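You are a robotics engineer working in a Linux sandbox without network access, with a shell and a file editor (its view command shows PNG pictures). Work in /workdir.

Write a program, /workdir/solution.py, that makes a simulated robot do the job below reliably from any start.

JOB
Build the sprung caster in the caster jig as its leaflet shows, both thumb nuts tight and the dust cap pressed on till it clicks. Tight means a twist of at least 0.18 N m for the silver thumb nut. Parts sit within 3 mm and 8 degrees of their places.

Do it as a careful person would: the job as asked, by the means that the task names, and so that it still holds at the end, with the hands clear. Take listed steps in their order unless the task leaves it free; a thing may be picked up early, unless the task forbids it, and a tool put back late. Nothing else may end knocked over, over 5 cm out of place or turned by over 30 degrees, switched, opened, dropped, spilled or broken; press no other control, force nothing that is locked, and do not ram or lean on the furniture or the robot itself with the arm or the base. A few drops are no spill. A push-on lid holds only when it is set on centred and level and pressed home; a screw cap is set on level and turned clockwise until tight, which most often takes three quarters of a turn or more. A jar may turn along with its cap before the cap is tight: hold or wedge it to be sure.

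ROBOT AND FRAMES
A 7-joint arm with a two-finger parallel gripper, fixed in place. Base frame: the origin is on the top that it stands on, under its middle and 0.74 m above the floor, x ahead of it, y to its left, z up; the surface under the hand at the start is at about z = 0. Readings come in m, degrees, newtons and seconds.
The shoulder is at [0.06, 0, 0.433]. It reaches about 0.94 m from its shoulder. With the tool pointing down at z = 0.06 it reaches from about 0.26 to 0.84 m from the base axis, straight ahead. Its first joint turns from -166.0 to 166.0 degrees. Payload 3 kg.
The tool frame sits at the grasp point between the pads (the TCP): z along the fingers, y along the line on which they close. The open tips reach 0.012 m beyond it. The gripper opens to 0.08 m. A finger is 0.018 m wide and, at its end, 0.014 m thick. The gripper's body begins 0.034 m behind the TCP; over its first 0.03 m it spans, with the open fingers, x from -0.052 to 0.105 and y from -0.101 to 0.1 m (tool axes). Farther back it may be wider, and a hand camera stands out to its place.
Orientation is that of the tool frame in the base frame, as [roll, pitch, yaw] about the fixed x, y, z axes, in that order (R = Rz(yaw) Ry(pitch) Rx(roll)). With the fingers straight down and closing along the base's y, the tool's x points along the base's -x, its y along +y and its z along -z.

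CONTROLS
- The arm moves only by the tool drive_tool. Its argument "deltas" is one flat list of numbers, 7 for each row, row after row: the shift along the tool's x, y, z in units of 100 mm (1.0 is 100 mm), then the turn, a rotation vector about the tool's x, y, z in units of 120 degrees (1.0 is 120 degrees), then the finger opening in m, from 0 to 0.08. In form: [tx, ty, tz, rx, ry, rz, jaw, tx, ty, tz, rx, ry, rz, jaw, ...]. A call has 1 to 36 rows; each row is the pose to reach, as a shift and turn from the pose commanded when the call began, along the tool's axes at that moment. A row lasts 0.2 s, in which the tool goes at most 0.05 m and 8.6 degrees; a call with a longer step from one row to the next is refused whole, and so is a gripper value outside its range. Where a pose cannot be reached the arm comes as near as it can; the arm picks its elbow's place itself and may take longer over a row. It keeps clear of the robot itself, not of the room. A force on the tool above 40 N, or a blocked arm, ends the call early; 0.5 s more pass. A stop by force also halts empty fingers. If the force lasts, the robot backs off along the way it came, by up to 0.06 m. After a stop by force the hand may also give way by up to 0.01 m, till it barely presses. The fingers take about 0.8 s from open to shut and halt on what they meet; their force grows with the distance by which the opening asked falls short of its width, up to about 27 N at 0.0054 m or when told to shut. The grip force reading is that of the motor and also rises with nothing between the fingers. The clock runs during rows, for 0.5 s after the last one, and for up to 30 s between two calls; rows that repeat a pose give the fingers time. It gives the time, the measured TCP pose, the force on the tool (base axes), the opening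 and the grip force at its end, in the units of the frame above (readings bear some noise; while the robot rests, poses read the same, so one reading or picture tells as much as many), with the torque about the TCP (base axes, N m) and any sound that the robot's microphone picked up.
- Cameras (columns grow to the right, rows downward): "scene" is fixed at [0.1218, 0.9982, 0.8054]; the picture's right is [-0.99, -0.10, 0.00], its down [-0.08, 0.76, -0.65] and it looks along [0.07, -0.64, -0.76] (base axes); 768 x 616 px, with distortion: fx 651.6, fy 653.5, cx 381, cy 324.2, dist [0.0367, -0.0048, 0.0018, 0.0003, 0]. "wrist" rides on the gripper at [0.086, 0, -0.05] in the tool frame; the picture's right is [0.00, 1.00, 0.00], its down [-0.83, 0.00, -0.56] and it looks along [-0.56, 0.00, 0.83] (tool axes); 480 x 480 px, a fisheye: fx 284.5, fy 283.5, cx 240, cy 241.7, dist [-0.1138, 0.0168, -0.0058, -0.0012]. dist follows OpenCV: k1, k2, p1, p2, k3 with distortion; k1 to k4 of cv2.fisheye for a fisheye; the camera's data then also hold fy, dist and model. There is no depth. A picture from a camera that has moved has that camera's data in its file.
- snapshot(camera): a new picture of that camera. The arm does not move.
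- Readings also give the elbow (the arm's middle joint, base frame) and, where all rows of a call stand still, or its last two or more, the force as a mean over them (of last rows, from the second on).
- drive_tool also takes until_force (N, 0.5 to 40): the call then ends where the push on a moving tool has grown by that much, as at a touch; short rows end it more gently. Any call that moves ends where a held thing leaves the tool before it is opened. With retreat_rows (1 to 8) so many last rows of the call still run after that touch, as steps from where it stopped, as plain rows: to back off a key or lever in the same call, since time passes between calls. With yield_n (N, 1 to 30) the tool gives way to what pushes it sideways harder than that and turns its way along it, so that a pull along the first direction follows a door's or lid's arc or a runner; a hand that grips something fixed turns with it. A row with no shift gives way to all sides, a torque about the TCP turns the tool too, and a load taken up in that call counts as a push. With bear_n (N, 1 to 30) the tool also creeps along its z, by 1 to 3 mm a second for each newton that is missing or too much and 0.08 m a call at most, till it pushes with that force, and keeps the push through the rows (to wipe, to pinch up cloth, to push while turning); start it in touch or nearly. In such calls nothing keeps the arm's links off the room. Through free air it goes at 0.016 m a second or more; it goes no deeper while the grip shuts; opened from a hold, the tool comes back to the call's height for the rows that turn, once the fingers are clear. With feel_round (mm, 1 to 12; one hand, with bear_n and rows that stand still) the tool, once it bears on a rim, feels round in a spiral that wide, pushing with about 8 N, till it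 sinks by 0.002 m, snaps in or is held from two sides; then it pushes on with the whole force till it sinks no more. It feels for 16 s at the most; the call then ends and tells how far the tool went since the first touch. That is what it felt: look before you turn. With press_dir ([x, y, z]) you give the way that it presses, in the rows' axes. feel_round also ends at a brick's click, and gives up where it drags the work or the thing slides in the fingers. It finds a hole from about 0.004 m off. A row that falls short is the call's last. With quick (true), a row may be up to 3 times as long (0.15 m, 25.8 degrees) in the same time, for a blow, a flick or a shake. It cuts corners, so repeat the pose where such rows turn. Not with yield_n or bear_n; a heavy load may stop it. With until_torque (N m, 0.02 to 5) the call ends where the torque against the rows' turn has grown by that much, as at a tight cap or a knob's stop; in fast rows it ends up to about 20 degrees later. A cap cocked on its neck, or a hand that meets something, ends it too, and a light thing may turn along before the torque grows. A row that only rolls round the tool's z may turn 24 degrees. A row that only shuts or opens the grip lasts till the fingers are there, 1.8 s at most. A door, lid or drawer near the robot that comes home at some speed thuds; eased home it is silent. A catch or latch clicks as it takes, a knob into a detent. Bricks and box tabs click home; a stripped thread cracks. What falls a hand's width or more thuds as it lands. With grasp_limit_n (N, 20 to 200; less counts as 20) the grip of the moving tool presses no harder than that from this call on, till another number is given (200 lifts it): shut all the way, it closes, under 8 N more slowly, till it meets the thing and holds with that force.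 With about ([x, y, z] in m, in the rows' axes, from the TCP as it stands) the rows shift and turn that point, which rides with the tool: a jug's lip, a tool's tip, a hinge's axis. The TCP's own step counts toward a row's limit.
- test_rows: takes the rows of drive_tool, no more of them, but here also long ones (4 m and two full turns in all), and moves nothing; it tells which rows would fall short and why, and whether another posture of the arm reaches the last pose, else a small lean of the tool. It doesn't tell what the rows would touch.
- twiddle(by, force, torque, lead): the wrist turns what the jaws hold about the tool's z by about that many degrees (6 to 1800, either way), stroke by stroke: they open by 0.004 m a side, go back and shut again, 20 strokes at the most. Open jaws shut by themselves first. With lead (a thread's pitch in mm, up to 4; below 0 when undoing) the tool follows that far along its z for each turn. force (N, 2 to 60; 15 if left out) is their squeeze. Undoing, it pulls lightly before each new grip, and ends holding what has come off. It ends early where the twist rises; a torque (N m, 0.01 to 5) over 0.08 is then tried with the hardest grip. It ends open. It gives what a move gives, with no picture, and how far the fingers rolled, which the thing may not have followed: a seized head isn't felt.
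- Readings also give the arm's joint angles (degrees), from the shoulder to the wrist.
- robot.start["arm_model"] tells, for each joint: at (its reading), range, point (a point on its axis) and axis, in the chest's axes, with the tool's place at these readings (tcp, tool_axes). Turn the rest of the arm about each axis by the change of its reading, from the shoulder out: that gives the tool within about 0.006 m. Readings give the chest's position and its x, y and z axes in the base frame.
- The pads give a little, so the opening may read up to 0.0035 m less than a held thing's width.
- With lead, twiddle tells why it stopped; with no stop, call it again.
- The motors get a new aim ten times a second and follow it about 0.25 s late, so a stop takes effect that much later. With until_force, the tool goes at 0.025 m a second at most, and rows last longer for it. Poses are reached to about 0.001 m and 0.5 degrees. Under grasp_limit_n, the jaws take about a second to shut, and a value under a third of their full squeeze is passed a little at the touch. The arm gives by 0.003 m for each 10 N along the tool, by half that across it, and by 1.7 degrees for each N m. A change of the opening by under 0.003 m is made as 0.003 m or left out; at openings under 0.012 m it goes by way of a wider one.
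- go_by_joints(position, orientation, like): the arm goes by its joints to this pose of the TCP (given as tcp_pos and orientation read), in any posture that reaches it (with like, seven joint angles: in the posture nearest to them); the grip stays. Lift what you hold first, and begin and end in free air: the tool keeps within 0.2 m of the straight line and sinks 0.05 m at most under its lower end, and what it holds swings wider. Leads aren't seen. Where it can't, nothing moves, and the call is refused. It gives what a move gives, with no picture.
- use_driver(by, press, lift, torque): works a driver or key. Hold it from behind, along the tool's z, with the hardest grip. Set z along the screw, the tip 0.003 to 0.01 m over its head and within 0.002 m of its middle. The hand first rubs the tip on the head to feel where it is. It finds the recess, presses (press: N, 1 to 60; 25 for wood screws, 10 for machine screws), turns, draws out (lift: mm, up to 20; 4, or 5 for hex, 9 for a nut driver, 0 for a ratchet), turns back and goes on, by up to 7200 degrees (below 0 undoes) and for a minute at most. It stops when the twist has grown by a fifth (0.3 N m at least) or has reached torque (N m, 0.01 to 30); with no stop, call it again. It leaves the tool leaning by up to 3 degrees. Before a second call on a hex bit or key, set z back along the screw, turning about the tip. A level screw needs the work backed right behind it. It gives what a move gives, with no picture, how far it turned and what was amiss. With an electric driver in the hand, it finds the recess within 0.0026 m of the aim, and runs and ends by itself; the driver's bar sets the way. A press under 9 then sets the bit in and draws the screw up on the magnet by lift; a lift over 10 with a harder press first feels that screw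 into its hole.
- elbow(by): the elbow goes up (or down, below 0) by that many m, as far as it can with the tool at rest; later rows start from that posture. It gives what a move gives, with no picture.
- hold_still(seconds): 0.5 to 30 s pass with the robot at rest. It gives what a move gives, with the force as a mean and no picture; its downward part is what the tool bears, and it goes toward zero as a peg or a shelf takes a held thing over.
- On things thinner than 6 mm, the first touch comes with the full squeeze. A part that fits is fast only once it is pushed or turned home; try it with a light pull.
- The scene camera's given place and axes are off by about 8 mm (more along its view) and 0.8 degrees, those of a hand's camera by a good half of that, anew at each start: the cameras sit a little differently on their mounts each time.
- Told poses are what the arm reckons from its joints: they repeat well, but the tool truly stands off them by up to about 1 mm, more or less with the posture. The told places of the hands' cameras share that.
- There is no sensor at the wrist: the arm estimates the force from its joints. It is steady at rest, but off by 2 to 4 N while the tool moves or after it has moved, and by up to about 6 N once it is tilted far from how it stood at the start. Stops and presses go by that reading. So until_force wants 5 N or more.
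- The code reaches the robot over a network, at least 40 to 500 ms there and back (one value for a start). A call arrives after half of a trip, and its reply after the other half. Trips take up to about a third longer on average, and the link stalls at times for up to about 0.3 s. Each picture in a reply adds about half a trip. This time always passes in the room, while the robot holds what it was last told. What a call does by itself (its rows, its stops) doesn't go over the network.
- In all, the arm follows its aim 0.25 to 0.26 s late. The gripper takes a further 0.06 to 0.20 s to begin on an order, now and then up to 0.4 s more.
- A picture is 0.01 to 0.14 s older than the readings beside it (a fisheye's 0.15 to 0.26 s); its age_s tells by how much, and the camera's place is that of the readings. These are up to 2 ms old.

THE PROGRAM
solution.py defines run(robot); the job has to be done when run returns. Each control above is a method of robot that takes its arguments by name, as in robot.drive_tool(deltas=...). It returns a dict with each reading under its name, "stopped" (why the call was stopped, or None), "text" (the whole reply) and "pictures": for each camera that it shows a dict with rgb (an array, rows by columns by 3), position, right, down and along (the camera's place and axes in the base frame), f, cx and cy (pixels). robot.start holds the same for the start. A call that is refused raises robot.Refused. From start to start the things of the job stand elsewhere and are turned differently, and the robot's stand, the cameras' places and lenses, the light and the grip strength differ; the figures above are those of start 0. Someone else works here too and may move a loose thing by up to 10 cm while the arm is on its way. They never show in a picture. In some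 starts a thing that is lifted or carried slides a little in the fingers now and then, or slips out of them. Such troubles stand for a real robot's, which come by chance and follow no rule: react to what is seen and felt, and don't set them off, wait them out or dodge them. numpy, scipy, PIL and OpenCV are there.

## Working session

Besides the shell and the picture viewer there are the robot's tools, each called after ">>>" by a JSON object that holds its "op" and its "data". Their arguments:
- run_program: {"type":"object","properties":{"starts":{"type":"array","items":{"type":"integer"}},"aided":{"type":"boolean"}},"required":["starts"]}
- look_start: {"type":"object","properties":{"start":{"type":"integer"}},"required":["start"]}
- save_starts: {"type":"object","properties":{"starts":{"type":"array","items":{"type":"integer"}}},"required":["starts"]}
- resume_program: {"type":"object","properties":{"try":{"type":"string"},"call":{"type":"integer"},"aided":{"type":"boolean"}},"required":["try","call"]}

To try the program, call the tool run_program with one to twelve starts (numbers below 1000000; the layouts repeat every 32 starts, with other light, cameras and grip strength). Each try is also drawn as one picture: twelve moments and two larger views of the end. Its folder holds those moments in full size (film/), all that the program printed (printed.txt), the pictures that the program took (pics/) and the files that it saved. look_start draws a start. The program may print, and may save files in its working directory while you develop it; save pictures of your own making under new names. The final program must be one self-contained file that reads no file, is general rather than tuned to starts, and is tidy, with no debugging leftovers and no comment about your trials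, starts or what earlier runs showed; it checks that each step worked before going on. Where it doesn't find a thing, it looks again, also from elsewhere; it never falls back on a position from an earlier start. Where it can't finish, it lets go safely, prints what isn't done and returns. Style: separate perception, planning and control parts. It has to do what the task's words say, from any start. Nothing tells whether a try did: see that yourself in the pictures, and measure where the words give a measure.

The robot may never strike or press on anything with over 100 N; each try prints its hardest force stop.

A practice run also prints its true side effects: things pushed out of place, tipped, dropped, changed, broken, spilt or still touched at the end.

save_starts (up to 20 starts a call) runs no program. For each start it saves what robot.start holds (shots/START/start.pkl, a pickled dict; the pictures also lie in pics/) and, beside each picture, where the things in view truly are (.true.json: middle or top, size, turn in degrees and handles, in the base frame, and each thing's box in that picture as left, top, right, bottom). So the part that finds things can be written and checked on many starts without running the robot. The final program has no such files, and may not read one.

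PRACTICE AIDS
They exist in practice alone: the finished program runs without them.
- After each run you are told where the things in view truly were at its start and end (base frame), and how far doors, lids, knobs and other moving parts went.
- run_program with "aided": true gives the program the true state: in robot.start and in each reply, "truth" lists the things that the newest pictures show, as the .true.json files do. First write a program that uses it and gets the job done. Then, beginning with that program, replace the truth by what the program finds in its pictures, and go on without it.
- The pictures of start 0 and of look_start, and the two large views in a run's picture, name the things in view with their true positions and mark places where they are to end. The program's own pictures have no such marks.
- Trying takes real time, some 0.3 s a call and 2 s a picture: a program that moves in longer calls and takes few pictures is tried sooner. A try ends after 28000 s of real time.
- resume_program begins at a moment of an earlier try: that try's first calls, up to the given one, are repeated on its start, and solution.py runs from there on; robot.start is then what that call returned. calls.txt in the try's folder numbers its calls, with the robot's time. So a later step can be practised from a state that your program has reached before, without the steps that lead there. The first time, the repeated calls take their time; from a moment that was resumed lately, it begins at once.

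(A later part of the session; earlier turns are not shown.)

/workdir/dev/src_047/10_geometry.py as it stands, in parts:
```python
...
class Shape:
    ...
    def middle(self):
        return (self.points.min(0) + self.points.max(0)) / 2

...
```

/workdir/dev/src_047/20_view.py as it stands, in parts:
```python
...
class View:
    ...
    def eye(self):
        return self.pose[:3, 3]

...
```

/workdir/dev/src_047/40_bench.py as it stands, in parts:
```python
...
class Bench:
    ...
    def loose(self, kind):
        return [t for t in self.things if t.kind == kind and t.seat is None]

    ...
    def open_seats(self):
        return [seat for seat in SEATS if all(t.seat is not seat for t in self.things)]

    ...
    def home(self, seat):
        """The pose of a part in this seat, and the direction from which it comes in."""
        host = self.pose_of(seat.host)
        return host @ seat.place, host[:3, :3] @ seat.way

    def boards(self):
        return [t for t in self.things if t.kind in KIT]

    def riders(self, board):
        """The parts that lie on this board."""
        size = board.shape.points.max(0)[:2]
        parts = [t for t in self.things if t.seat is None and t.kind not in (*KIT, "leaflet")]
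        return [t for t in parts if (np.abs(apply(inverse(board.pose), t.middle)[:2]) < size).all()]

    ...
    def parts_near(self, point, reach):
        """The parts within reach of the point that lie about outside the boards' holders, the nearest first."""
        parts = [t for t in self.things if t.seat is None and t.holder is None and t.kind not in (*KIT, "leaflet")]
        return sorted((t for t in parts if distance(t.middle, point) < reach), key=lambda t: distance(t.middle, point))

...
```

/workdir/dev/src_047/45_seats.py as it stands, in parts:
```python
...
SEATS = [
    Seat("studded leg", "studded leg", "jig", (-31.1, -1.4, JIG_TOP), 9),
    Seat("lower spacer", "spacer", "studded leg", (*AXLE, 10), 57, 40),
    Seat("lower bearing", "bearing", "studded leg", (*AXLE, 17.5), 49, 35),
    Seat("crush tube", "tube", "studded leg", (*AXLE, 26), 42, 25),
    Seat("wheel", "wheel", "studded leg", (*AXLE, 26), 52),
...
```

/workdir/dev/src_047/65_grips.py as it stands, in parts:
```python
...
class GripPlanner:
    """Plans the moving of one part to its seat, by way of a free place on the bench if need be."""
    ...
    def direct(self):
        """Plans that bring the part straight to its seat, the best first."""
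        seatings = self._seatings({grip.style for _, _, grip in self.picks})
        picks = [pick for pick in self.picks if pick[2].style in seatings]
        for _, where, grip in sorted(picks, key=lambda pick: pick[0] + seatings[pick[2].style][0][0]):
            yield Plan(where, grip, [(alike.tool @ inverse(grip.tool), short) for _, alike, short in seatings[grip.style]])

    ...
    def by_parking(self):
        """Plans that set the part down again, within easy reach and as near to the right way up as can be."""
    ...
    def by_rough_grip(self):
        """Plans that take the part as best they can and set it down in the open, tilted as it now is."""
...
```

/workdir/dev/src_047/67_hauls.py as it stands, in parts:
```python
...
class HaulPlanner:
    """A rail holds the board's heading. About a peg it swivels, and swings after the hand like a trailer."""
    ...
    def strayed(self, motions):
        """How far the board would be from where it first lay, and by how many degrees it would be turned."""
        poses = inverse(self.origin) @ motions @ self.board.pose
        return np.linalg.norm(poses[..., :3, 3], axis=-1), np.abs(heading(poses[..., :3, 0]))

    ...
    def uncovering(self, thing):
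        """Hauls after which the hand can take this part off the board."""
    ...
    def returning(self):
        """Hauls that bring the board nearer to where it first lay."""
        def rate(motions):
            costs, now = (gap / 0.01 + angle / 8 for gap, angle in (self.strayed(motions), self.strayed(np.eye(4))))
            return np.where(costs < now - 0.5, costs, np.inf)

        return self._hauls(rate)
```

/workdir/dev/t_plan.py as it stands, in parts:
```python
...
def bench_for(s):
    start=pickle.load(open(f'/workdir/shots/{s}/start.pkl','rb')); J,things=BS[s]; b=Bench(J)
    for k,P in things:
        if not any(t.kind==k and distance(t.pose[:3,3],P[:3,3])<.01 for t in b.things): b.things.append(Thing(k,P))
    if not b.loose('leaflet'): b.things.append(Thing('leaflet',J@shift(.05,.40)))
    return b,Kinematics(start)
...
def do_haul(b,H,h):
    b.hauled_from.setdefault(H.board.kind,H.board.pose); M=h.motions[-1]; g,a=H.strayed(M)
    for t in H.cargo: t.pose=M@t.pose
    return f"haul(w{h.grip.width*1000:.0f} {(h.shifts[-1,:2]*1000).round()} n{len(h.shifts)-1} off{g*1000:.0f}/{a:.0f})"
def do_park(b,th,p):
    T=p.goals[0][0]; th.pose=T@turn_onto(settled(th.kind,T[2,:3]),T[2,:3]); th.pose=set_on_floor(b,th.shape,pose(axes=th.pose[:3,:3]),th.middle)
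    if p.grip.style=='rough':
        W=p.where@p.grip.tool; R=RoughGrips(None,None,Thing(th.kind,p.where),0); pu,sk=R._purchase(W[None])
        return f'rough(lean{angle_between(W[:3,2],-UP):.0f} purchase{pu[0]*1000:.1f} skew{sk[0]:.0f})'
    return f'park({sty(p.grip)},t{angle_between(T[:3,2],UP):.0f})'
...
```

View /workdir/runs/047_start341/film.png

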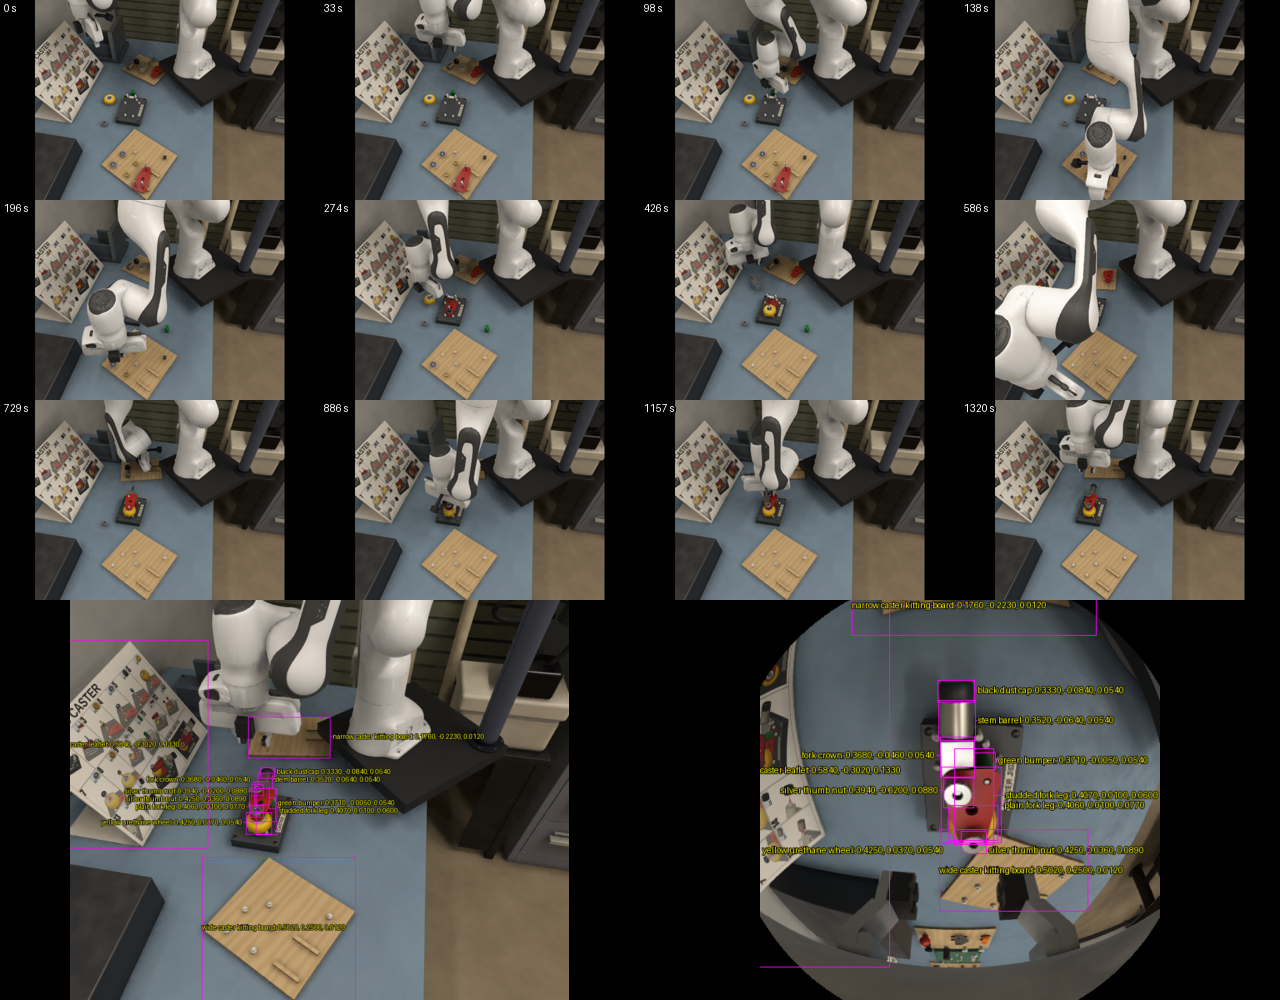

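```bash
cd /workdir; head -c 1500 runs/047_start341/calls.txt; echo; grep -n "until_force=26\|until_force\": 26\|'until_force': 26" runs/047_start341/calls.txt | cut -c1-300; cat src/15_models.py | sed -n 95,199p
```

```text
1 0.1 s snapshot
2 0.3 s snapshot
3 1.9 s test_rows
4 4.6 s drive_tool
5 4.7 s snapshot
6 5.0 s test_rows
7 8.0 s drive_tool
8 8.1 s snapshot
9 8.3 s test_rows
10 11.0 s drive_tool
11 11.1 s snapshot
12 11.4 s test_rows
13 14.4 s drive_tool
14 14.5 s snapshot
15 15.3 s test_rows
16 18.7 s drive_tool
17 18.9 s snapshot
18 21.2 s go_by_joints
19 21.4 s test_rows
20 23.8 s drive_tool
21 23.9 s snapshot
22 25.9 s test_rows
23 28.1 s drive_tool
24 28.2 s snapshot
25 30.1 s go_by_joints
26 30.3 s test_rows
27 33.3 s drive_tool
28 33.4 s snapshot
29 33.8 s test_rows
30 38.5 s drive_tool
31 38.6 s snapshot
32 39.0 s test_rows
33 46.2 s drive_tool
34 46.4 s snapshot
35 48.5 s go_by_joints
36 48.7 s test_rows
37 53.4 s drive_tool
38 53.5 s snapshot
39 55.3 s go_by_joints
40 55.5 s test_rows
41 59.3 s drive_tool
42 59.4 s snapshot
43 61.1 s go_by_joints
44 61.3 s test_rows
45 67.9 s drive_tool
46 68.0 s snapshot
47 86.5 s go_by_joints
48 86.7 s test_rows
49 89.3 s drive_tool
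50 89.5 s snapshot
51 89.8 s test_rows
52 92.4 s drive_tool
53 92.5 s snapshot
54 94.2 s test_rows
55 96.0 s drive_tool
56 96.1 s snapshot
57 97.7 s drive_tool
58 100.1 s drive_tool
59 100.2 s snapshot
60 101.9 s drive_tool
61 102.0 s snapshot
62 103.5 s drive_tool
63 104.7 s drive_tool
64 104.8 s test_rows
65 107.7 s drive_tool
66 107.8 s snapshot
67 109.5 s drive_tool
68 112.2 s drive_tool
69 113.6 s drive_tool
70 114.8 s drive_tool
71 116.0 s drive_tool
72 119.6 s go_by_joints
73 119.7 s test_rows
74 122.5 s driv
        shape.lathe([(6, 10, 0), (6, 18, 0.5)], centre, weight=0.5, count=12)
        shape.lathe([(2.6, 18, 0), (2.6, 23, 0.5)], centre, weight=0.3, count=8)
    return shape


CAP_PROFILE = [(15.5, -9, 0.4), (16, -8.5, 0), (16, -1, 0), (16, 5.3, 0), (14.6, 8.2, 0), (12.3, 9.2, 0.1)]
SHAPES = {
    "jig": jig_shape(),
    "studded leg": studded_leg_shape(),
    "plain leg": plain_leg_shape(),
    "crown": crown_shape(),
    "spacer": round_shape(tube_profile(7.25, 7.8, 0.35), [(4.3, 1)]),
    "bearing": round_shape(tube_profile(10.85, 7, 0.1), [(4.15, 0.6), (6.2, 1), (9.3, 1)]),
    "tube": round_shape(tube_profile(6.25, 9.9, 0.4), [(4.3, 0.4)]),
    "wheel": wheel_shape(),
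    "bumper": round_shape(tube_profile(10.9, 39, 1.4, 8), [(4.7, 0.7)]),
    "nut": nut_shape(),
    "barrel": round_shape(tube_profile(15.95, 36, 0.9, 8), [(7.35, 0.7)]),
    "cap": round_shape(CAP_PROFILE, [(6.5, 0.4)], open_top=False),
    "wide board": board_shape("wide board", 209.4, 229.4),
    "narrow board": board_shape("narrow board", 169.4, 229.4,
                                [(x0, x1, y, y + 4, 14) for x0, x1 in ((-72, -36), (-4, 14)) for y in (60, 86)]),
}

ROUND = ("spacer", "bearing", "tube", "wheel", "bumper", "nut", "barrel", "cap")
END_FOR_END = {kind: turn("x", 180) for kind in ("spacer", "bearing", "tube", "wheel", "bumper", "barrel")}
END_FOR_END["crown"] = shift(z=0.04) @ turn("x", 180)
BALANCE_POINT = {"studded leg": (39, 4, 11), "plain leg": (37, 3, 3), "crown": (19, 0, 20), "nut": (0, 0, 1.7)}


@lru_cache(None)
def hull_faces(kind):
    """The outward normals of the faces of the part's hull, and how far each is from its balance point."""
    planes = ConvexHull(SHAPES[kind].corners()).equations
    return planes[:, :3], -planes[:, :3] @ BALANCE_POINT.get(kind, (0, 0, 0)) * MM - planes[:, 3]


def settled(kind, up):
    """The direction, in its own axes, that points up when the part has come to rest from standing with "up" upward."""
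    normals, heights = hull_faces(kind)
    for _ in range(12):
        up = -normals[np.argmin(normals @ up / heights)]
    return up


def tilt_between(kind, up, other):
    """How far the part must tip from one upward direction to the other; a round part's rolling doesn't count."""
    return abs(angle_between(up, UP) - angle_between(other, UP)) if kind in ROUND else angle_between(up, other)


def alike_poses(kind, where):
    """The poses in which the part looks and fits the same; a round part's y axis is made level."""
    poses = [where] + ([where @ END_FOR_END[kind]] if kind in END_FOR_END else [])
    return [frame(p[:3, 3], p[:3, 2], UP + (0.001, 0, 0)) for p in poses] if kind in ROUND else poses


BENCH_FRONT = -0.39
LEAFLET_LEAN = 58.6
SHAPES["leaflet"] = Shape().prism(rectangle(-210, 210, 0, 305, (30, 24)), -2, 0, creases=(0, 0),
                                  at=shift(y=-0.0965, z=0.002) @ turn("x", LEAFLET_LEAN))

# Blocks are (x0, x1, y0, y1, z0, z1). What is bolted to the bench with the jig is given in the jig's frame,
# the robot's own stand in the base frame and the hand in the tool's frame.
FIXTURES = [(-538, -237, 148, 487, 0, 102), (345, 572, 166, 446, 0, 18), (345, 560, 180, 215, 0, 205),
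            (375, 545, 210, 400, 0, 125), (-656, -463, -99, 133, 0, 11), (-656, -488, -85, 125, 0, 26),
            (-520, -482, 85, 122, 0, 56), (-640, -560, 20, 125, 0, 75)]
WALLS = [(-800, 700, 505, 700, 0, 600), (612, 700, -450, 505, 0, 600)]
STAND = [(-210, 152, -133, 220, 58, 102), (-110, 110, -110, 110, 0, 58), (-90, 140, -75, 90, 100, 400)]
HAND_BODY = [(-23, 23, -101, 101, -100, -34), (-53, -23, -17, 17, -90, -36), (23, 80, -8, 8, -100, -66),
             (-47, 47, -47, 47, -270, -100), (-36, 36, -96, 102, -165, -100)]
CAMERA_HOUSING = ((-16, 16, -16, 16, -28, 0), shift(0.086, 0, -0.05) @ turn("y", -34.2))
FINGER_TIP = 0.012
FINGER = [(-9.3, 9.3, 0, 14.5, -9, 12), (-10, 10, 3, 21, -18, -9), (-11, 11, 6, 28, -34, -18)]


def finger_blocks(opening):
    half = opening / MM / 2
    return [(x0, x1, *sorted((side * (half + y0), side * (half + y1))), z0, z1)
            for x0, x1, y0, y1, z0, z1 in FINGER for side in (-1, 1)]


def block_shape(blocks):
    shape = Shape()
    for x0, x1, y0, y1, z0, z1 in blocks:
        shape.prism(rectangle(x0, x1, y0, y1, (1, 1)), z0, z1)
    return shape


def block_surface(block, spacing):
    """Points all over a block's faces, in metres."""
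    ticks = [np.linspace(a, b, int((b - a) / spacing) + 2) for a, b in np.reshape(block, (3, 2))]
    grid = np.stack(np.meshgrid(*ticks, indexing="ij"), -1)
    outer = np.ones(grid.shape[:3], bool)
    outer[1:-1, 1:-1, 1:-1] = False
    return grid[outer] * MM


# Where the kitting boards hold their parts, in the board's frame.
KIT = {
    "wide board": [("spacer", shift(-0.080, 0, 0.022)), ("spacer", shift(-0.025, 0, 0.022)),
                   ("bearing", shift(-0.080, 0.070, 0.0215)), ("bearing", shift(-0.025, 0.070, 0.0215)),
                   ("tube", shift(0.062, -0.080, 0.023))],
    "narrow board": [("plain leg", shift(-0.0325, -0.0745, 0.018)), ("crown", shift(-0.040, 0, 0.010)),
                     ("barrel", shift(-0.054, 0.075, 0.0256) @ ALONG_X), ("cap", shift(0.005, 0.075, 0.0256) @ ALONG_X)],
}
```

```bash
cd /workdir; cat src/80_scout.py; cat src/40_bench.py
```

```text
# =============================================================================
# Control: looking for things
# =============================================================================

class Scout:
    """Finds things with the cameras and keeps the record of the bench up to date."""

    WHOLE_BENCH = (-0.46, 0.6, BENCH_FRONT, 0.3)
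    HOME = 0.0035

    def __init__(self, rig):
        self.rig = rig

    def _spot_jig(self):
        """The jig's pose from the better of the two cameras' pictures, or None."""
        found = []
        for view in (View(self.rig.arm.picture("scene")), self.rig.snap()):
            where, support = find_jig(view, pose(view.at_height(view.centre, 0)), 0.35, 180)
            top = view.at_height(view.project(apply(where, UP * JIG_TOP * MM)), JIG_TOP * MM)
            found.append((support, shift(*top[:2]) @ turn("z", heading(where[:3, 0]))))
        support, where = max(found, key=lambda f: f[0])
        return where if support > 0.4 else None

    def find_jig(self):
        """Find and measure the jig; if it doesn't show, draw the hand back and look other ways."""
        rig, arm = self.rig, self.rig.arm
        bearing = arm.kinematics.bearing(arm.tool[:3, 3])
        aloft = arm.kinematics.shoulder * [1, 1, 0] + apply(turn("z", bearing), [0.33, 0, 0.38])
        for twist in (None, 0, 70, -70, 130):
            if twist is not None:
                arm.move(pose(arm.aim[:3, 3] * [1, 1, 0] + aloft * UP, arm.aim[:3, :3]))
                arm.move(hand_pose(aloft, bearing + twist), rest=2)
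            jig = self._spot_jig()
            if jig is not None:
                rig.bench = Bench(jig)
                if rig.calibrate():
                    return
        raise Setback("the jig can't be found")

    def survey(self):
        bench = self.rig.bench
        views = list(self.rig.sweep(bench.spots(WORK_AREA), 0.33))
        if views:
            take_stock(bench, views)

    def inspect(self, thing):
        """Close pictures that bear the part out, with its pose renewed from them, or None."""
        rig, bench = self.rig, self.rig.bench
        view, board = rig.look(thing.middle), bench.board_under(thing)
        if board is not None:
            track_board(bench, view, board)
        middle = thing.middle
        views = [bench.focus(view, middle)]
        if thing.steady and track(thing, views, 16):
            return views
        facing = heading(-rig.arm.aim[:3, 0]) + (-80 if rig.arm.kinematics.twist(rig.arm.aim) > 30 else 80)
        views.append(bench.focus(rig.look(middle, facing, 0.15, 35), middle))
        found = [Sighting(bench, views, thing.kind, thing.pose), examine(bench, views, thing.kind, middle)]
        sighting = max(filter(None, found), key=lambda s: s.merit)
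        if sighting.merit < 0.45:
            return None
        thing.pose, thing.steady = sighting.pose, sighting.flat
        return views

    def inspect_board(self, board):
        if not track_board(self.rig.bench, self.rig.look(board.middle, range_=0.22), board):
            self.survey()

    def inspect_host(self, seat):
        """Measure the seat from above, and make sure that the caster still lies in the jig."""
        rig, bench = self.rig, self.rig.bench
        for swing in (0, 90, 90):
            view = rig.look(bench.home(seat)[0][:3, 3], heading(-rig.arm.aim[:3, 0]) + swing, 0.15)
            if track_assembly(bench, view, seat):
                return
        raise Impasse("the caster no longer lies in the jig")

    def search(self, kind, zoom=1.0):
        """Look for the missing parts of this kind: round the place where one was last seen, then farther afield."""
        bench, doubtful = self.rig.bench, []
        nearby = [(bench.area_round(bench.last_seen[kind], 0.15), 0.22)] if kind in bench.last_seen else []
        for area, range_ in nearby + [(WORK_AREA, 0.25), (self.WHOLE_BENCH, 0.33)]:
            views = list(self.rig.sweep(bench.spots(area), range_ / zoom))
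            for sighting in sightings(bench, views, kind, area) if views else []:
                thing = Thing(kind, sighting.pose, steady=False)
                with suppress(Setback):
                    if bench.is_doubted(thing):
                        doubtful.append(thing)
                    elif self.inspect(thing):
                        bench.things.append(thing)
                if bench.missing(kind) <= 0:
                    return
        bench.things += doubtful[:1]

    def locate(self, kind):
        """A loose part of this kind, freshly seen from close by, and the pictures of it."""
        bench = self.rig.bench
        for thing in bench.loose(kind):
            if len(thing.failed_grips) > 2:
                bench.doubt(thing)
        for attempt in range(4):
            if bench.missing(kind) > 0:
                self.search(kind)
            if not bench.loose(kind):
                self.search(kind, zoom=1.2)
            if not bench.loose(kind):
                raise Impasse(f"no {kind} can be found")
            thing = min(bench.loose(kind), key=lambda t: distance(t.middle, bench.jig[:3, 3]))
            views = self.inspect(thing)
            if views:
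                return thing, views
            if attempt == 0:
                self.survey()
            else:
                bench.lose(thing, thing.middle)
        raise Setback(f"no {kind} shows clearly")

    def check(self, thing, seat):
        """Tell whether the part that was just let go is home, and give the pictures that show it."""
        rig, bench = self.rig, self.rig.bench
        middle = apply(bench.home(seat)[0], thing.shape.middle)
        thing.pose, views = bench.home(seat)[0], []
        for attempt in range(3):
            if attempt:
                view = rig.look(middle, heading(-rig.arm.aim[:3, 0]) + 90, 0.15, 35)
            else:
                view = rig.look(middle, range_=0.15) if seat.host == "crown" else rig.snap()
                track_assembly(bench, view.behind(thing.shape, thing.pose), seat)
            views.append(bench.focus(view, middle))
            gap, where, support = gap_in_seat(bench, views, seat)
            if support > 0.45 and (gap < self.HOME or attempt):
                break
        else:
            bench.lose(thing, middle)
            self.search(thing.kind)
            if support < 0.35 or bench.missing(thing.kind) <= 0:
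                raise Setback(f"the {seat.name} doesn't show in its seat")
            bench.things.append(thing)
        thing.steady = gap < self.HOME
        thing.pose = moved(where, -gap * bench.home(seat)[1]) if thing.steady else where
        return thing.steady, views


# =============================================================================
# What is known about the bench
# =============================================================================

class Thing:
    """A thing on the bench. It is "steady" when it is known to rest squarely, on the floor or in its holder."""

    def __init__(self, kind, where, steady=True, holder=None):
        self.kind, self.pose, self.steady, self.holder = kind, where, steady, holder
        self.shape = SHAPES[kind]
        self.seat = None
        self.failed_grips = []

    @property
    def middle(self):
        return apply(self.pose, self.shape.middle)


class Bench:
    """The jig, the furniture round it and the things found so far."""

    def __init__(self, jig):
        self.jig = jig
        self.things = []
        self.colour = None
        self.empty_holders = set()
        self.last_seen = {}
        self.hauled_from = {}
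        self.doubted = []

    def loose(self, kind):
        return [t for t in self.things if t.kind == kind and t.seat is None]

    def fitted(self):
        return [t for t in self.things if t.seat is not None]

    def open_seats(self):
        return [seat for seat in SEATS if all(t.seat is not seat for t in self.things)]

    def missing(self, kind):
        """How many parts of this kind are still needed but not known to lie anywhere."""
        return sum(seat.kind == kind for seat in self.open_seats()) - len(self.loose(kind))

    def lose(self, thing, point):
        """Strike a part off the record, to be looked for round that point."""
        self.things.remove(thing)
        self.empty_holders.add(thing.holder)
        self.last_seen[thing.kind] = point

    def is_doubted(self, thing):
        return any(distance(thing.middle, point) < 0.015 for point in self.doubted)

    def doubt(self, thing):
        """Have another part looked for, in case this troublesome one is something else."""
        if thing.holder is None and not self.is_doubted(thing):
            self.doubted.append(thing.middle)
            self.lose(thing, thing.middle)

    def move_board(self, board, motion):
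        for thing in self.riders(board) + [board]:
            thing.pose = motion @ thing.pose

    def pose_of(self, name):
        """The pose of the jig or of the part in the named seat; while that seat is empty, the pose that it will have."""
        if name == "jig":
            return self.jig
        seat = next(seat for seat in SEATS if seat.name == name)
        return next((t.pose for t in self.things if t.seat is seat), self.home(seat)[0])

    def home(self, seat):
        """The pose of a part in this seat, and the direction from which it comes in."""
        host = self.pose_of(seat.host)
        return host @ seat.place, host[:3, :3] @ seat.way

    def boards(self):
        return [t for t in self.things if t.kind in KIT]

    def riders(self, board):
        """The parts that lie on this board."""
        size = board.shape.points.max(0)[:2]
        parts = [t for t in self.things if t.seat is None and t.kind not in (*KIT, "leaflet")]
        return [t for t in parts if (np.abs(apply(inverse(board.pose), t.middle)[:2]) < size).all()]

    def board_under(self, thing):
        return next((board for board in self.boards() if thing in self.riders(board)), None)

    def parts_near(self, point, reach):
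        """The parts within reach of the point that lie about outside the boards' holders, the nearest first."""
        parts = [t for t in self.things if t.seat is None and t.holder is None and t.kind not in (*KIT, "leaflet")]
        return sorted((t for t in parts if distance(t.middle, point) < reach), key=lambda t: distance(t.middle, point))

    def foreseen(self, seat):
        """The bench as it will be when it is this seat's turn."""
        future = Bench(self.jig)
        used_up = {s.kind for s in SEATS} - {s.kind for s in SEATS[SEATS.index(seat):]}
        future.things = [t for t in self.things if t.seat is not None or t.kind not in used_up]
        for earlier in SEATS[len(self.fitted()):SEATS.index(seat)]:
            part = Thing(earlier.kind, future.home(earlier)[0])
            part.seat = earlier
            future.things.append(part)
        return future

    def leaflet_poses(self):
        """Where the leaflet stands or, while it hasn't been seen, the foremost places where it might."""
        guesses = [self.jig @ shift(x, 0.3) @ turn("z", a) for x in (-0.03, 0.12) for a in (-12, 12)]
        return [t.pose for t in self.loose("leaflet")] or guesses

    def floor(self, places):
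        """The height of the bench, a board or the jig under these places."""
        places = np.asarray(places, float)
        height = np.zeros(places.shape[:-1])
        for shape, where in [(b.shape, b.pose) for b in self.boards()] + [(SHAPES["jig"], self.jig)]:
            size = shape.bodies[0][1].max(0)
            local = (places[..., :2] - where[:2, 3]) @ where[:2, :2]
            height = np.where((np.abs(local) <= size[:2]).all(-1), size[2], height)
        return height

    def within(self, area, points):
        x, y, _ = np.moveaxis(apply(inverse(self.jig), points), -1, 0)
        return (area[0] < x) & (x < area[1]) & (area[2] < y) & (y < area[3])

    def spots(self, area, spacing=0.025):
        """Points on the floor all over an area of the jig's frame (x0, x1, y0, y1), but for those under furniture."""
        x0, x1, y0, y1 = area
        grid = np.stack(np.meshgrid(np.arange(x0, x1, spacing), np.arange(max(y0, BENCH_FRONT), y1, spacing), [0]), -1)
        points = apply(self.jig, grid.reshape(-1, 3))
        points[:, 2] = self.floor(points) + 0.005
        for shape, where in self.blockers():
            local = apply(inverse(where), points)
            points = points[~shape.hides(local, 100 * UP, -0.005)]
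        return points

    def area_round(self, point, half_size):
        x, y, _ = apply(inverse(self.jig), point)
        return x - half_size, x + half_size, y - half_size, y + half_size

    def focus(self, view, point):
        """The view, for use on what lies at this point: from now on the things round that count as blockers."""
        near = [(t.shape, t.pose) for t in self.things if t.kind != "leaflet"] + [(SHAPES["jig"], self.jig)]
        near = [(shape, where) for shape, where in near if distance(apply(where, shape.middle), point) < shape.radius + 0.1]
        view.blockers += [(shape, where) for shape, where in near if not shape.contains(apply(inverse(where), point))]
        return view

    def scenery(self):
        """The shape and pose of all that is known, and whether parts may lie on top of it."""
        things = [(t.shape, t.pose, t.kind in KIT) for t in self.things]
        return things + [(SHAPES["jig"], self.jig, True), (FIXTURE_SHAPE, self.jig, False), (STAND_SHAPE, np.eye(4), False)]

    def solids(self, without=()):
        """The shape and pose of all that may be touched, and by how much it may be larger than it is thought to be."""
        solids = [(t.shape, t.pose, 0.0) for t in self.things if t.kind != "leaflet" and t not in without]
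        solids += [(SHAPES["leaflet"], where, 0.01) for where in self.leaflet_poses()]
        return solids + [(SHAPES["jig"], self.jig, 0.0), (FIXTURE_SHAPE, self.jig, 0.002), (WALL_SHAPE, self.jig, 0.004),
                         (STAND_SHAPE, np.eye(4), 0.004)]

    def blockers(self):
        """Large things that may stand in the way of a look."""
        leaflets = [(t.shape, t.pose) for t in self.loose("leaflet")]
        return [(FIXTURE_SHAPE, self.jig), (STAND_SHAPE, np.eye(4))] + leaflets


FIXTURE_SHAPE, WALL_SHAPE, STAND_SHAPE = block_shape(FIXTURES), block_shape(WALLS), block_shape(STAND)


class Relief:
    """A map of how high things stand on the bench, each widened by "side" and raised by "up"; what hangs above the ceiling is left out."""

    CORNER, CELLS = np.array([-750, -800, 0]) * MM, np.array([1400, 1350])

    def __init__(self, jig, solids, side=0.0, up=0.0, ceiling=np.inf):
        self.from_base = pose(-self.CORNER) @ inverse(jig)
        self.height = np.full(self.CELLS, up, np.float32)
        for shape, where, doubt in solids:
            for window, lowest, top in self._stamps(shape, (self.from_base @ where).tobytes(), side + doubt, up + doubt):
                if lowest < ceiling:
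                    np.maximum(self.height[window], top, out=self.height[window])

    @staticmethod
    @lru_cache(200)
    def _stamps(shape, packed_pose, side, up):
        """For each of the shape's bodies: the cells under it, how low it reaches and its height over those cells."""
        stamps = []
        for planes, corners in Shape().add(shape, np.frombuffer(packed_pose).reshape(4, 4)).bodies:
            limits = np.array([corners[:, :2].min(0) - side, corners[:, :2].max(0) + side + MM]) / MM
            window = tuple(slice(*ends) for ends in np.clip(limits.astype(int), 0, Relief.CELLS).T)
            x, y = ((ticks + 0.5) * MM for ticks in np.ogrid[window])
            top, bottom = np.full((x.size, y.size), np.inf), -np.inf
            for a, b, c, offset in planes:
                level = offset + np.hypot(side * np.hypot(a, b), up * c) - a * x - b * y
                if c > -1e-4:
                    top = np.minimum(top, level / max(c, 1e-4))
                else:
                    bottom = np.maximum(bottom, level / c)
            stamps.append((window, corners[:, 2].min(), np.where(top >= bottom, top, 0).astype(np.float32)))
        return stamps

    def _height_at(self, x, y):
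        column, row = (np.clip((v / MM).astype(np.int32), 0, count - 1) for v, count in zip((x, y), self.CELLS))
        return self.height.take(column * self.CELLS[1] + row)

    def under(self, points):
        """The height under each point."""
        x, y, _ = np.moveaxis(apply(self.from_base, points), -1, 0)
        return self._height_at(x, y)

    def headroom(self, poses, points):
        """For each pose of a body that is given by points, how far it could sink before it touched something."""
        maps = (self.from_base @ np.reshape(poses, (-1, 4, 4)))[:, :3].astype(np.float32)
        points = np.vstack([points.T, np.ones(len(points))]).astype(np.float32)
        room = np.empty(len(maps))
        for first in range(0, len(maps), 50):
            x, y, z = np.moveaxis(maps[first:first + 50] @ points, 1, 0)
            room[first:first + 50] = (z - self._height_at(x, y)).min(1)
        return room
```

```bash
cd /workdir/dev; sed -n 80,97p /workdir/src/15_models.py; cat t_map.py; cat > t_21.py <<'E'
from t_plan import *
import sys
s=int(sys.argv[1])
b,kin=bench_for(s)
def show(H):
    g,a=H.strayed(np.eye(4)); return f'{g*1000:.0f}mm {a:.0f}deg'
for seat in SEATS:
    th=b.loose(seat.kind)[0]
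    for k in range(6):
        P=GripPlanner(kin,b,th,seat); d=next(P.direct(),None)
        if d: break
        p=next(P.by_parking(),None)
        if p: print(seat.name,do_park(b,th,p)); continue
        H=[HaulPlanner(kin,b,B) for B in b.boards() if th in b.riders(B)]; hs=H and H[0].uncovering(th)
        if hs: print(seat.name,do_haul(b,H[0],hs[0])); continue
        p=next(P.by_rough_grip(),None)
        if p: print(seat.name,do_park(b,th,p)); continue
        for o in b.parts_near(th.middle,.25):
            if o is th: continue
            q=next(s for s in b.open_seats() if s.kind==o.kind); Q=GripPlanner(kin,b,o,q); p=next(Q.by_parking(),None) or next(Q.by_rough_grip(),None)
            if p: print('aside',o.kind,do_park(b,o,p),o.middle.round(3)); break
    th.pose=b.home(seat)[0]; th.seat=seat
    for k in range(4):
        Hs=[HaulPlanner(kin,b,B) for B in b.boards() if B.kind in b.hauled_from]; Hs=[H for H in Hs if H.is_astray]
        if not Hs: break
        t1=time.time(); hs=Hs[0].returning()
        print(' after',seat.name,show(Hs[0]),'back',do_haul(b,Hs[0],hs[0]) if hs else 'NONE',f'{time.time()-t1:.0f}s')
        if not hs: break
pickle.dump((b,kin),open(f'end{s}.pkl','wb'))
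E
for s in 21 11 17 22 23 24 26 27; do echo "== $s"; python t_21.py $s; done
```

```text
def wheel_shape():
    half = [(21.7, 14.8), (25.8, 12), (28.6, 7)]
    profile = [(r, -z, 0) for r, z in half] + [(29, 0, 0)] + [(r, z, 0) for r, z in half[::-1]]
    return round_shape(profile, [(17.3, 1), (11.2, 1)], count=32)


PEGS = {"wide board": [(-80, 70), (-25, 70), (-80, 0), (-25, 0), (62, -80), (12, 36)], "narrow board": [(62, 90)]}
RAILS = {"wide board": (-75, -13), "narrow board": (-20, 20)}


def board_shape(kind, length, width, ribs=()):
    shape = Shape().prism(rectangle(-length / 2, length / 2, -width / 2, width / 2, (24, 24)), 0, 10, creases=(0.3, 0.5))
    for x0, x1, y0, y1, top in [(x - 4, x + 4, -105, -45, 18) for x in RAILS[kind]] + list(ribs):
        shape.prism(rectangle(x0, x1, y0, y1, ((x1 - x0) // 4, (y1 - y0) // 4)), 10, top, weight=0.2)
    for centre in PEGS[kind]:
        shape.lathe([(6, 10, 0), (6, 18, 0.5)], centre, weight=0.5, count=12)
        shape.lathe([(2.6, 18, 0), (2.6, 23, 0.5)], centre, weight=0.3, count=8)
    return shape
"""top-view relief of a layout just before a seat: python t_map.py 30:plain"""
from t_plan import *
from t_why import upto
def topmap(b,centre,half=.3,n=700,marks=()):
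    g=np.stack(np.meshgrid(np.linspace(half,-half,n),np.linspace(half,-half,n),[0],indexing='ij'),-1)[:,:,0]+[centre[0],centre[1],0]
    h=Obstacles(b).relief(BARE).under(g); im=cv2.applyColorMap((255*np.clip(h/.12,0,1)**.6).astype(np.uint8),cv2.COLORMAP_TURBO)
    px=lambda p:(int((centre[1]+half-p[1])/2/half*n),int((centre[0]+half-p[0])/2/half*n))
    for t in b.things:
        if t.seat is None: cv2.putText(im,t.kind,px(t.middle),0,.4,(255,255,255),1)
    for p in marks: cv2.circle(im,px(p),3,(255,255,255),-1)
    return im
if __name__=='__main__':
    ims=[]
    for a in sys.argv[1:]:
        s,nm=a.split(':'); b,kin=bench_for(int(s)); th,seat=upto(b,next(x.name for x in SEATS if x.name.startswith(nm)))
        ims.append(topmap(b,th.middle))
    cv2.imwrite('v.png',np.hstack(ims))
== 21
crown park((10,3)w58,t0)
plain leg haul(w12 [-97. -89.] n9 off122/14)
 after plain leg 122mm 14deg back haul(w12 [102.  86.] n9 off5/1) 2s
== 11
plain leg haul(w12 [44. 56.] n6 off45/15)
 after plain leg 45mm 15deg back haul(w8 [-35. -20.] n3 off9/15) 2s
 after plain leg 9mm 15deg back haul(w12 [-14. -21.] n2 off11/10) 2s
== 17
crown park((-30,5)w30,t0)
plain leg haul(w12 [84. 77.] n8 off82/22)
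 after plain leg 82mm 22deg back haul(w12 [-68. -53.] n6 off17/7) 3s
axle nut rough(lean41 purchase4.5 skew3)
== 22
dust cap haul(w8 [-59.   6.] n4 off59/0)
 after dust cap 59mm 0deg back haul(w8 [60.  0.] n4 off6/0) 1s
== 23
upper bearing park((-20,11.5)across,t0)
plain leg haul(w12 [103. -49.] n8 off97/18)
 after plain leg 97mm 18deg back haul(w12 [-99.  52.] n8 off3/2) 3s
== 24
aside cap park((90,3)across,t90) [0.322 0.207 0.016]
plain leg haul(w12 [131.  48.] n10 off84/31)
 after plain leg 84mm 31deg back haul(w12 [-125.  -39.] n9 off10/0) 2s
axle nut park((0,11)6,t0)
pivot nut park((90,5)across,t50)
pivot nut park((40,5)across,t0)
== 26
crown park((-10,5)w30,t0)
bumper park((70,6)across,t10)
axle nut park((40,9)across,t0)
dust cap haul(w8 [-46.  38.] n4 off59/0)
 after dust cap 59mm 0deg back haul(w8 [ 46. -38.] n4 off0/0) 1s
== 27
crown park((40,5)w30,t0)
plain leg haul(w12 [103.  91.] n10 off86/30)
 after plain leg 86mm 30deg back haul(w12 [-104.  -93.] n11 off4/1) 3s
```

```bash
cd /workdir; awk '$2>480 && $2<800' runs/047_start341/calls.txt | awk '{printf "%s:%s:%s ", $1,$2,substr($4,1,2)}'; echo; ls runs/047_start341/pics | sed -n 150,230p | grep png | tr '\n' ' '; cat dev/vw.py; cat runs/047_start341/pics/000_wrist.json | head -50
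```

```text
320:482.4:dr 321:482.6:sn 322:484.6:te 323:486.0:dr 324:486.1:sn 325:487.5:dr 326:489.9:dr 327:490.0:sn 328:492.1:dr 329:492.2:sn 330:493.6:dr 331:494.8:dr 332:494.9:te 333:499.2:dr 334:499.3:sn 335:501.1:dr 336:503.5:dr 337:507.9:dr 338:510.5:dr 339:512.1:dr 340:513.5:dr 341:514.8:dr 342:514.9:sn 343:516.0:te 344:518.8:dr 345:518.9:sn 346:525.0:go 347:525.1:te 348:527.4:dr 349:528.4:dr 350:531.8:dr 351:533.2:dr 352:541.0:dr 353:543.4:dr 354:545.0:dr 355:546.2:dr 356:547.5:dr 357:547.9:te 358:550.2:dr 359:550.4:sn 360:553.5:go 361:553.6:te 362:556.1:dr 363:556.2:sn 364:558.7:go 365:558.9:te 366:562.9:dr 367:563.0:sn 368:563.5:te 369:566.2:dr 370:566.3:sn 371:566.7:te 372:569.7:dr 373:569.8:sn 374:570.2:te 375:575.1:dr 376:575.2:sn 377:576.9:go 378:577.1:te 379:585.7:dr 380:588.3:dr 381:588.4:sn 382:597.2:go 383:597.5:te 384:604.0:dr 385:604.1:sn 386:606.9:te 387:610.6:dr 388:611.6:dr 389:615.0:dr 390:616.4:dr 391:617.9:dr 392:623.7:dr 393:625.7:dr 394:627.0:dr 395:628.2:dr 396:628.5:te 397:630.5:dr 398:630.6:sn 399:633.3:go 400:633.5:te 401:636.1:dr 402:636.2:sn 403:636.7:te 404:640.7:dr 405:640.8:sn 406:642.6:go 407:642.8:te 408:645.5:dr 409:645.6:sn 410:646.0:te 411:651.7:dr 412:651.8:sn 413:653.8:go 414:654.1:te 415:658.5:dr 416:658.6:sn 417:658.9:te 418:664.0:dr 419:664.1:sn 420:674.2:go 421:674.4:te 422:680.5:dr 423:680.6:sn 424:681.4:te 425:683.5:dr 426:683.6:sn 427:685.2:dr 428:688.6:dr 429:688.7:sn 430:690.6:dr 431:690.7:sn 432:692.2:dr 433:693.4:dr 434:693.6:te 435:696.4:dr 436:696.5:sn 437:698.1:dr 438:700.5:dr 439:702.0:dr 440:704.3:dr 441:705.7:dr 442:706.9:dr 443:708.2:dr 444:708.3:sn 445:711.8:te 446:715.2:dr 447:716.2:dr 448:719.6:dr 449:721.3:dr 450:729.1:dr 451:730.9:dr 452:733.2:dr 453:734.4:dr 454:735.6:dr 455:738.0:go 456:738.2:te 457:740.2:dr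 458:740.4:sn 459:741.8:te 460:743.4:dr 461:749.4:dr 462:750.4:dr 463:753.9:dr 464:755.5:dr 465:757.3:dr 466:758.7:dr 467:759.9:dr 468:761.1:dr 469:761.4:te 470:763.2:dr 471:763.3:sn 472:765.0:te 473:769.0:dr 474:769.1:sn 475:769.5:te 476:772.7:dr 477:772.8:sn 478:775.2:te 479:776.6:dr 480:776.7:sn 481:778.3:dr 482:780.7:dr 483:781.9:dr 484:782.0:sn 485:784.1:dr 486:784.2:sn 487:785.7:dr 488:786.9:dr 489:787.1:te 490:789.5:dr 491:789.6:sn 492:791.4:dr 493:793.4:dr 
331_wrist.png 334_wrist.png 336_wrist.png 341_wrist.png 351_wrist.png 355_wrist.png 359_wrist.png 362_wrist.png 365_wrist.png 368_wrist.png 370_wrist.png 376_wrist.png 384_wrist.png 387_wrist.png 402_wrist.png 407_wrist.png 411_wrist.png 414_wrist.png 417_wrist.png 420_wrist.png 426_wrist.png 430_wrist.png 444_wrist.png 448_wrist.png 451_wrist.png 455_wrist.png 459_wrist.png 463_wrist.png 466_wrist.png 470_wrist.png 473_wrist.png 477_wrist.png 479_wrist.png 484_wrist.png 492_wrist.png 507_wrist.png 520_wrist.png 524_wrist.png 527_wrist.png 530_wrist.png 534_wrist.png """dev: load traced views.  python vw.py RUN n n n ... -> dev/v.png crops with model overlay"""
from devlib import *
def rundir(r): return glob.glob(f'/workdir/runs/{r}')[0] if '_' in r else r
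def tv(run,n):
    d=rundir(run); m=pickle.load(open(f'{d}/v{n:03d}.pkl','rb'))
    num=lambda f:int(''.join(c for c in f.split('/')[-1] if c.isdigit()))
    back=sorted(map(num,glob.glob(d+'/v*.pkl')))[::-1].index(n); f=sorted(glob.glob(d+'/pics/*_wrist.json'),key=num)[::-1][back]
    p=json.load(open(f)); p['rgb']=cv2.imread(f[:-4]+'png')[:,:,::-1].copy()
    v=hand_view(p,m['tool'],m['width'],m['corr']); v.meta=m; v.number=n
    if m['jig'] is not None:
        b=Bench(m['jig']); b.colour=m['colour']
        for k,P,seat,held in m['things']:
            t=Thing(k,P); t.seat=next((s for s in SEATS if s.name==seat),None); b.things.append(t)
            if held: v.held=t
        v.bench=b; v.blockers+=b.blockers()
    return v
def crop(v,point,size=120,sc=3,items=(),gamma=.7):
    if items: return draw(v,items,size,sc,centre=v.project(point),gamma=gamma)
    o=v.project(point)-size/2; M=np.array([[sc,0,-o[0]*sc],[0,sc,-o[1]*sc]],float)
    im=cv2.warpAffine(np.ascontiguousarray(v.rgb[:,:,::-1]),M,(int(size*sc),int(size*sc)),flags=cv2.INTER_CUBIC)
    return (255*(im/255.)**gamma).astype(np.uint8)
def save(ims,n): cv2.imwrite('/workdir/dev/v.png',mont(ims,n))
if __name__=='__main__':
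    size=int(sys.argv[1]); ims=[]
    for a in sys.argv[2:]:
        if '_' in a: run=a; continue
        v=tv(run,int(a)); p=v.meta['point']
        if p is None: p=apply(v.tool,[0,0,.012])
        ims.append(crop(v,p,size,360/size)); cv2.putText(ims[-1],a,(4,14),0,.5,(0,255,255),1)
    save(ims,min(len(ims),4))
{"position": [0.3545, -0.2034, 0.3543], "right": [-0.0015, 1.0, -0.0002], "down": [0.827, 0.0013, 0.5623], "along": [0.5623, 0.0006, -0.827], "f": 284.5, "cx": 240.0, "cy": 241.7, "fy": 283.5, "dist": [-0.1138, 0.0168, -0.0058, -0.0012], "model": "fisheye", "age_s": 0.161}
```

```bash
cd /workdir/runs/047_start341/pics; ls *wrist.png | awk -F_ '$1>300' | tr '\n' ' '; python - <<'E'
import cv2,glob,json,numpy as np
calls=[l.split() for l in open('../calls.txt')]
snaps=[int(c[0]) for c in calls if c[3]=='snapshot']
fs=sorted(glob.glob('*.png'))
fs=[f for f in fs if not f.startswith('000')]
print(len(snaps),len(fs))
m=dict(zip(snaps,fs))
ims=[]
for n in (345,359,367,385,398,402,423,458,471):
    im=cv2.imread(m[n]); cv2.putText(im,f'{n} {m[n]}',(4,16),0,.6,(0,255,255),2); ims.append(cv2.resize(im,(420,420)))
cv2.imwrite('/workdir/dev/v.png',np.vstack([np.hstack(ims[k:k+3]) for k in (0,3,6)]))
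E
```

```text
302_wrist.png 305_wrist.png 308_wrist.png 311_wrist.png 316_wrist.png 324_wrist.png 327_wrist.png 331_wrist.png 334_wrist.png 336_wrist.png 341_wrist.png 351_wrist.png 355_wrist.png 359_wrist.png 362_wrist.png 365_wrist.png 368_wrist.png 370_wrist.png 376_wrist.png 384_wrist.png 387_wrist.png 402_wrist.png 407_wrist.png 411_wrist.png 414_wrist.png 417_wrist.png 420_wrist.png 426_wrist.png 430_wrist.png 444_wrist.png 448_wrist.png 451_wrist.png 455_wrist.png 459_wrist.png 463_wrist.png 466_wrist.png 470_wrist.png 473_wrist.png 477_wrist.png 479_wrist.png 484_wrist.png 492_wrist.png 507_wrist.png 520_wrist.png 524_wrist.png 527_wrist.png 530_wrist.png 534_wrist.png 536_wrist.png 541_wrist.png 562_wrist.png 565_wrist.png 568_wrist.png 572_wrist.png 575_wrist.png 577_wrist.png 582_wrist.png 613_wrist.png 616_wrist.png 619_wrist.png 623_wrist.png 626_wrist.png 628_wrist.png 633_wrist.png 643_wrist.png 655_wrist.png 659_wrist.png 662_wrist.png 666_wrist.png 669_wrist.png 671_wrist.png 676_wrist.png 686_wrist.png 138 138
```

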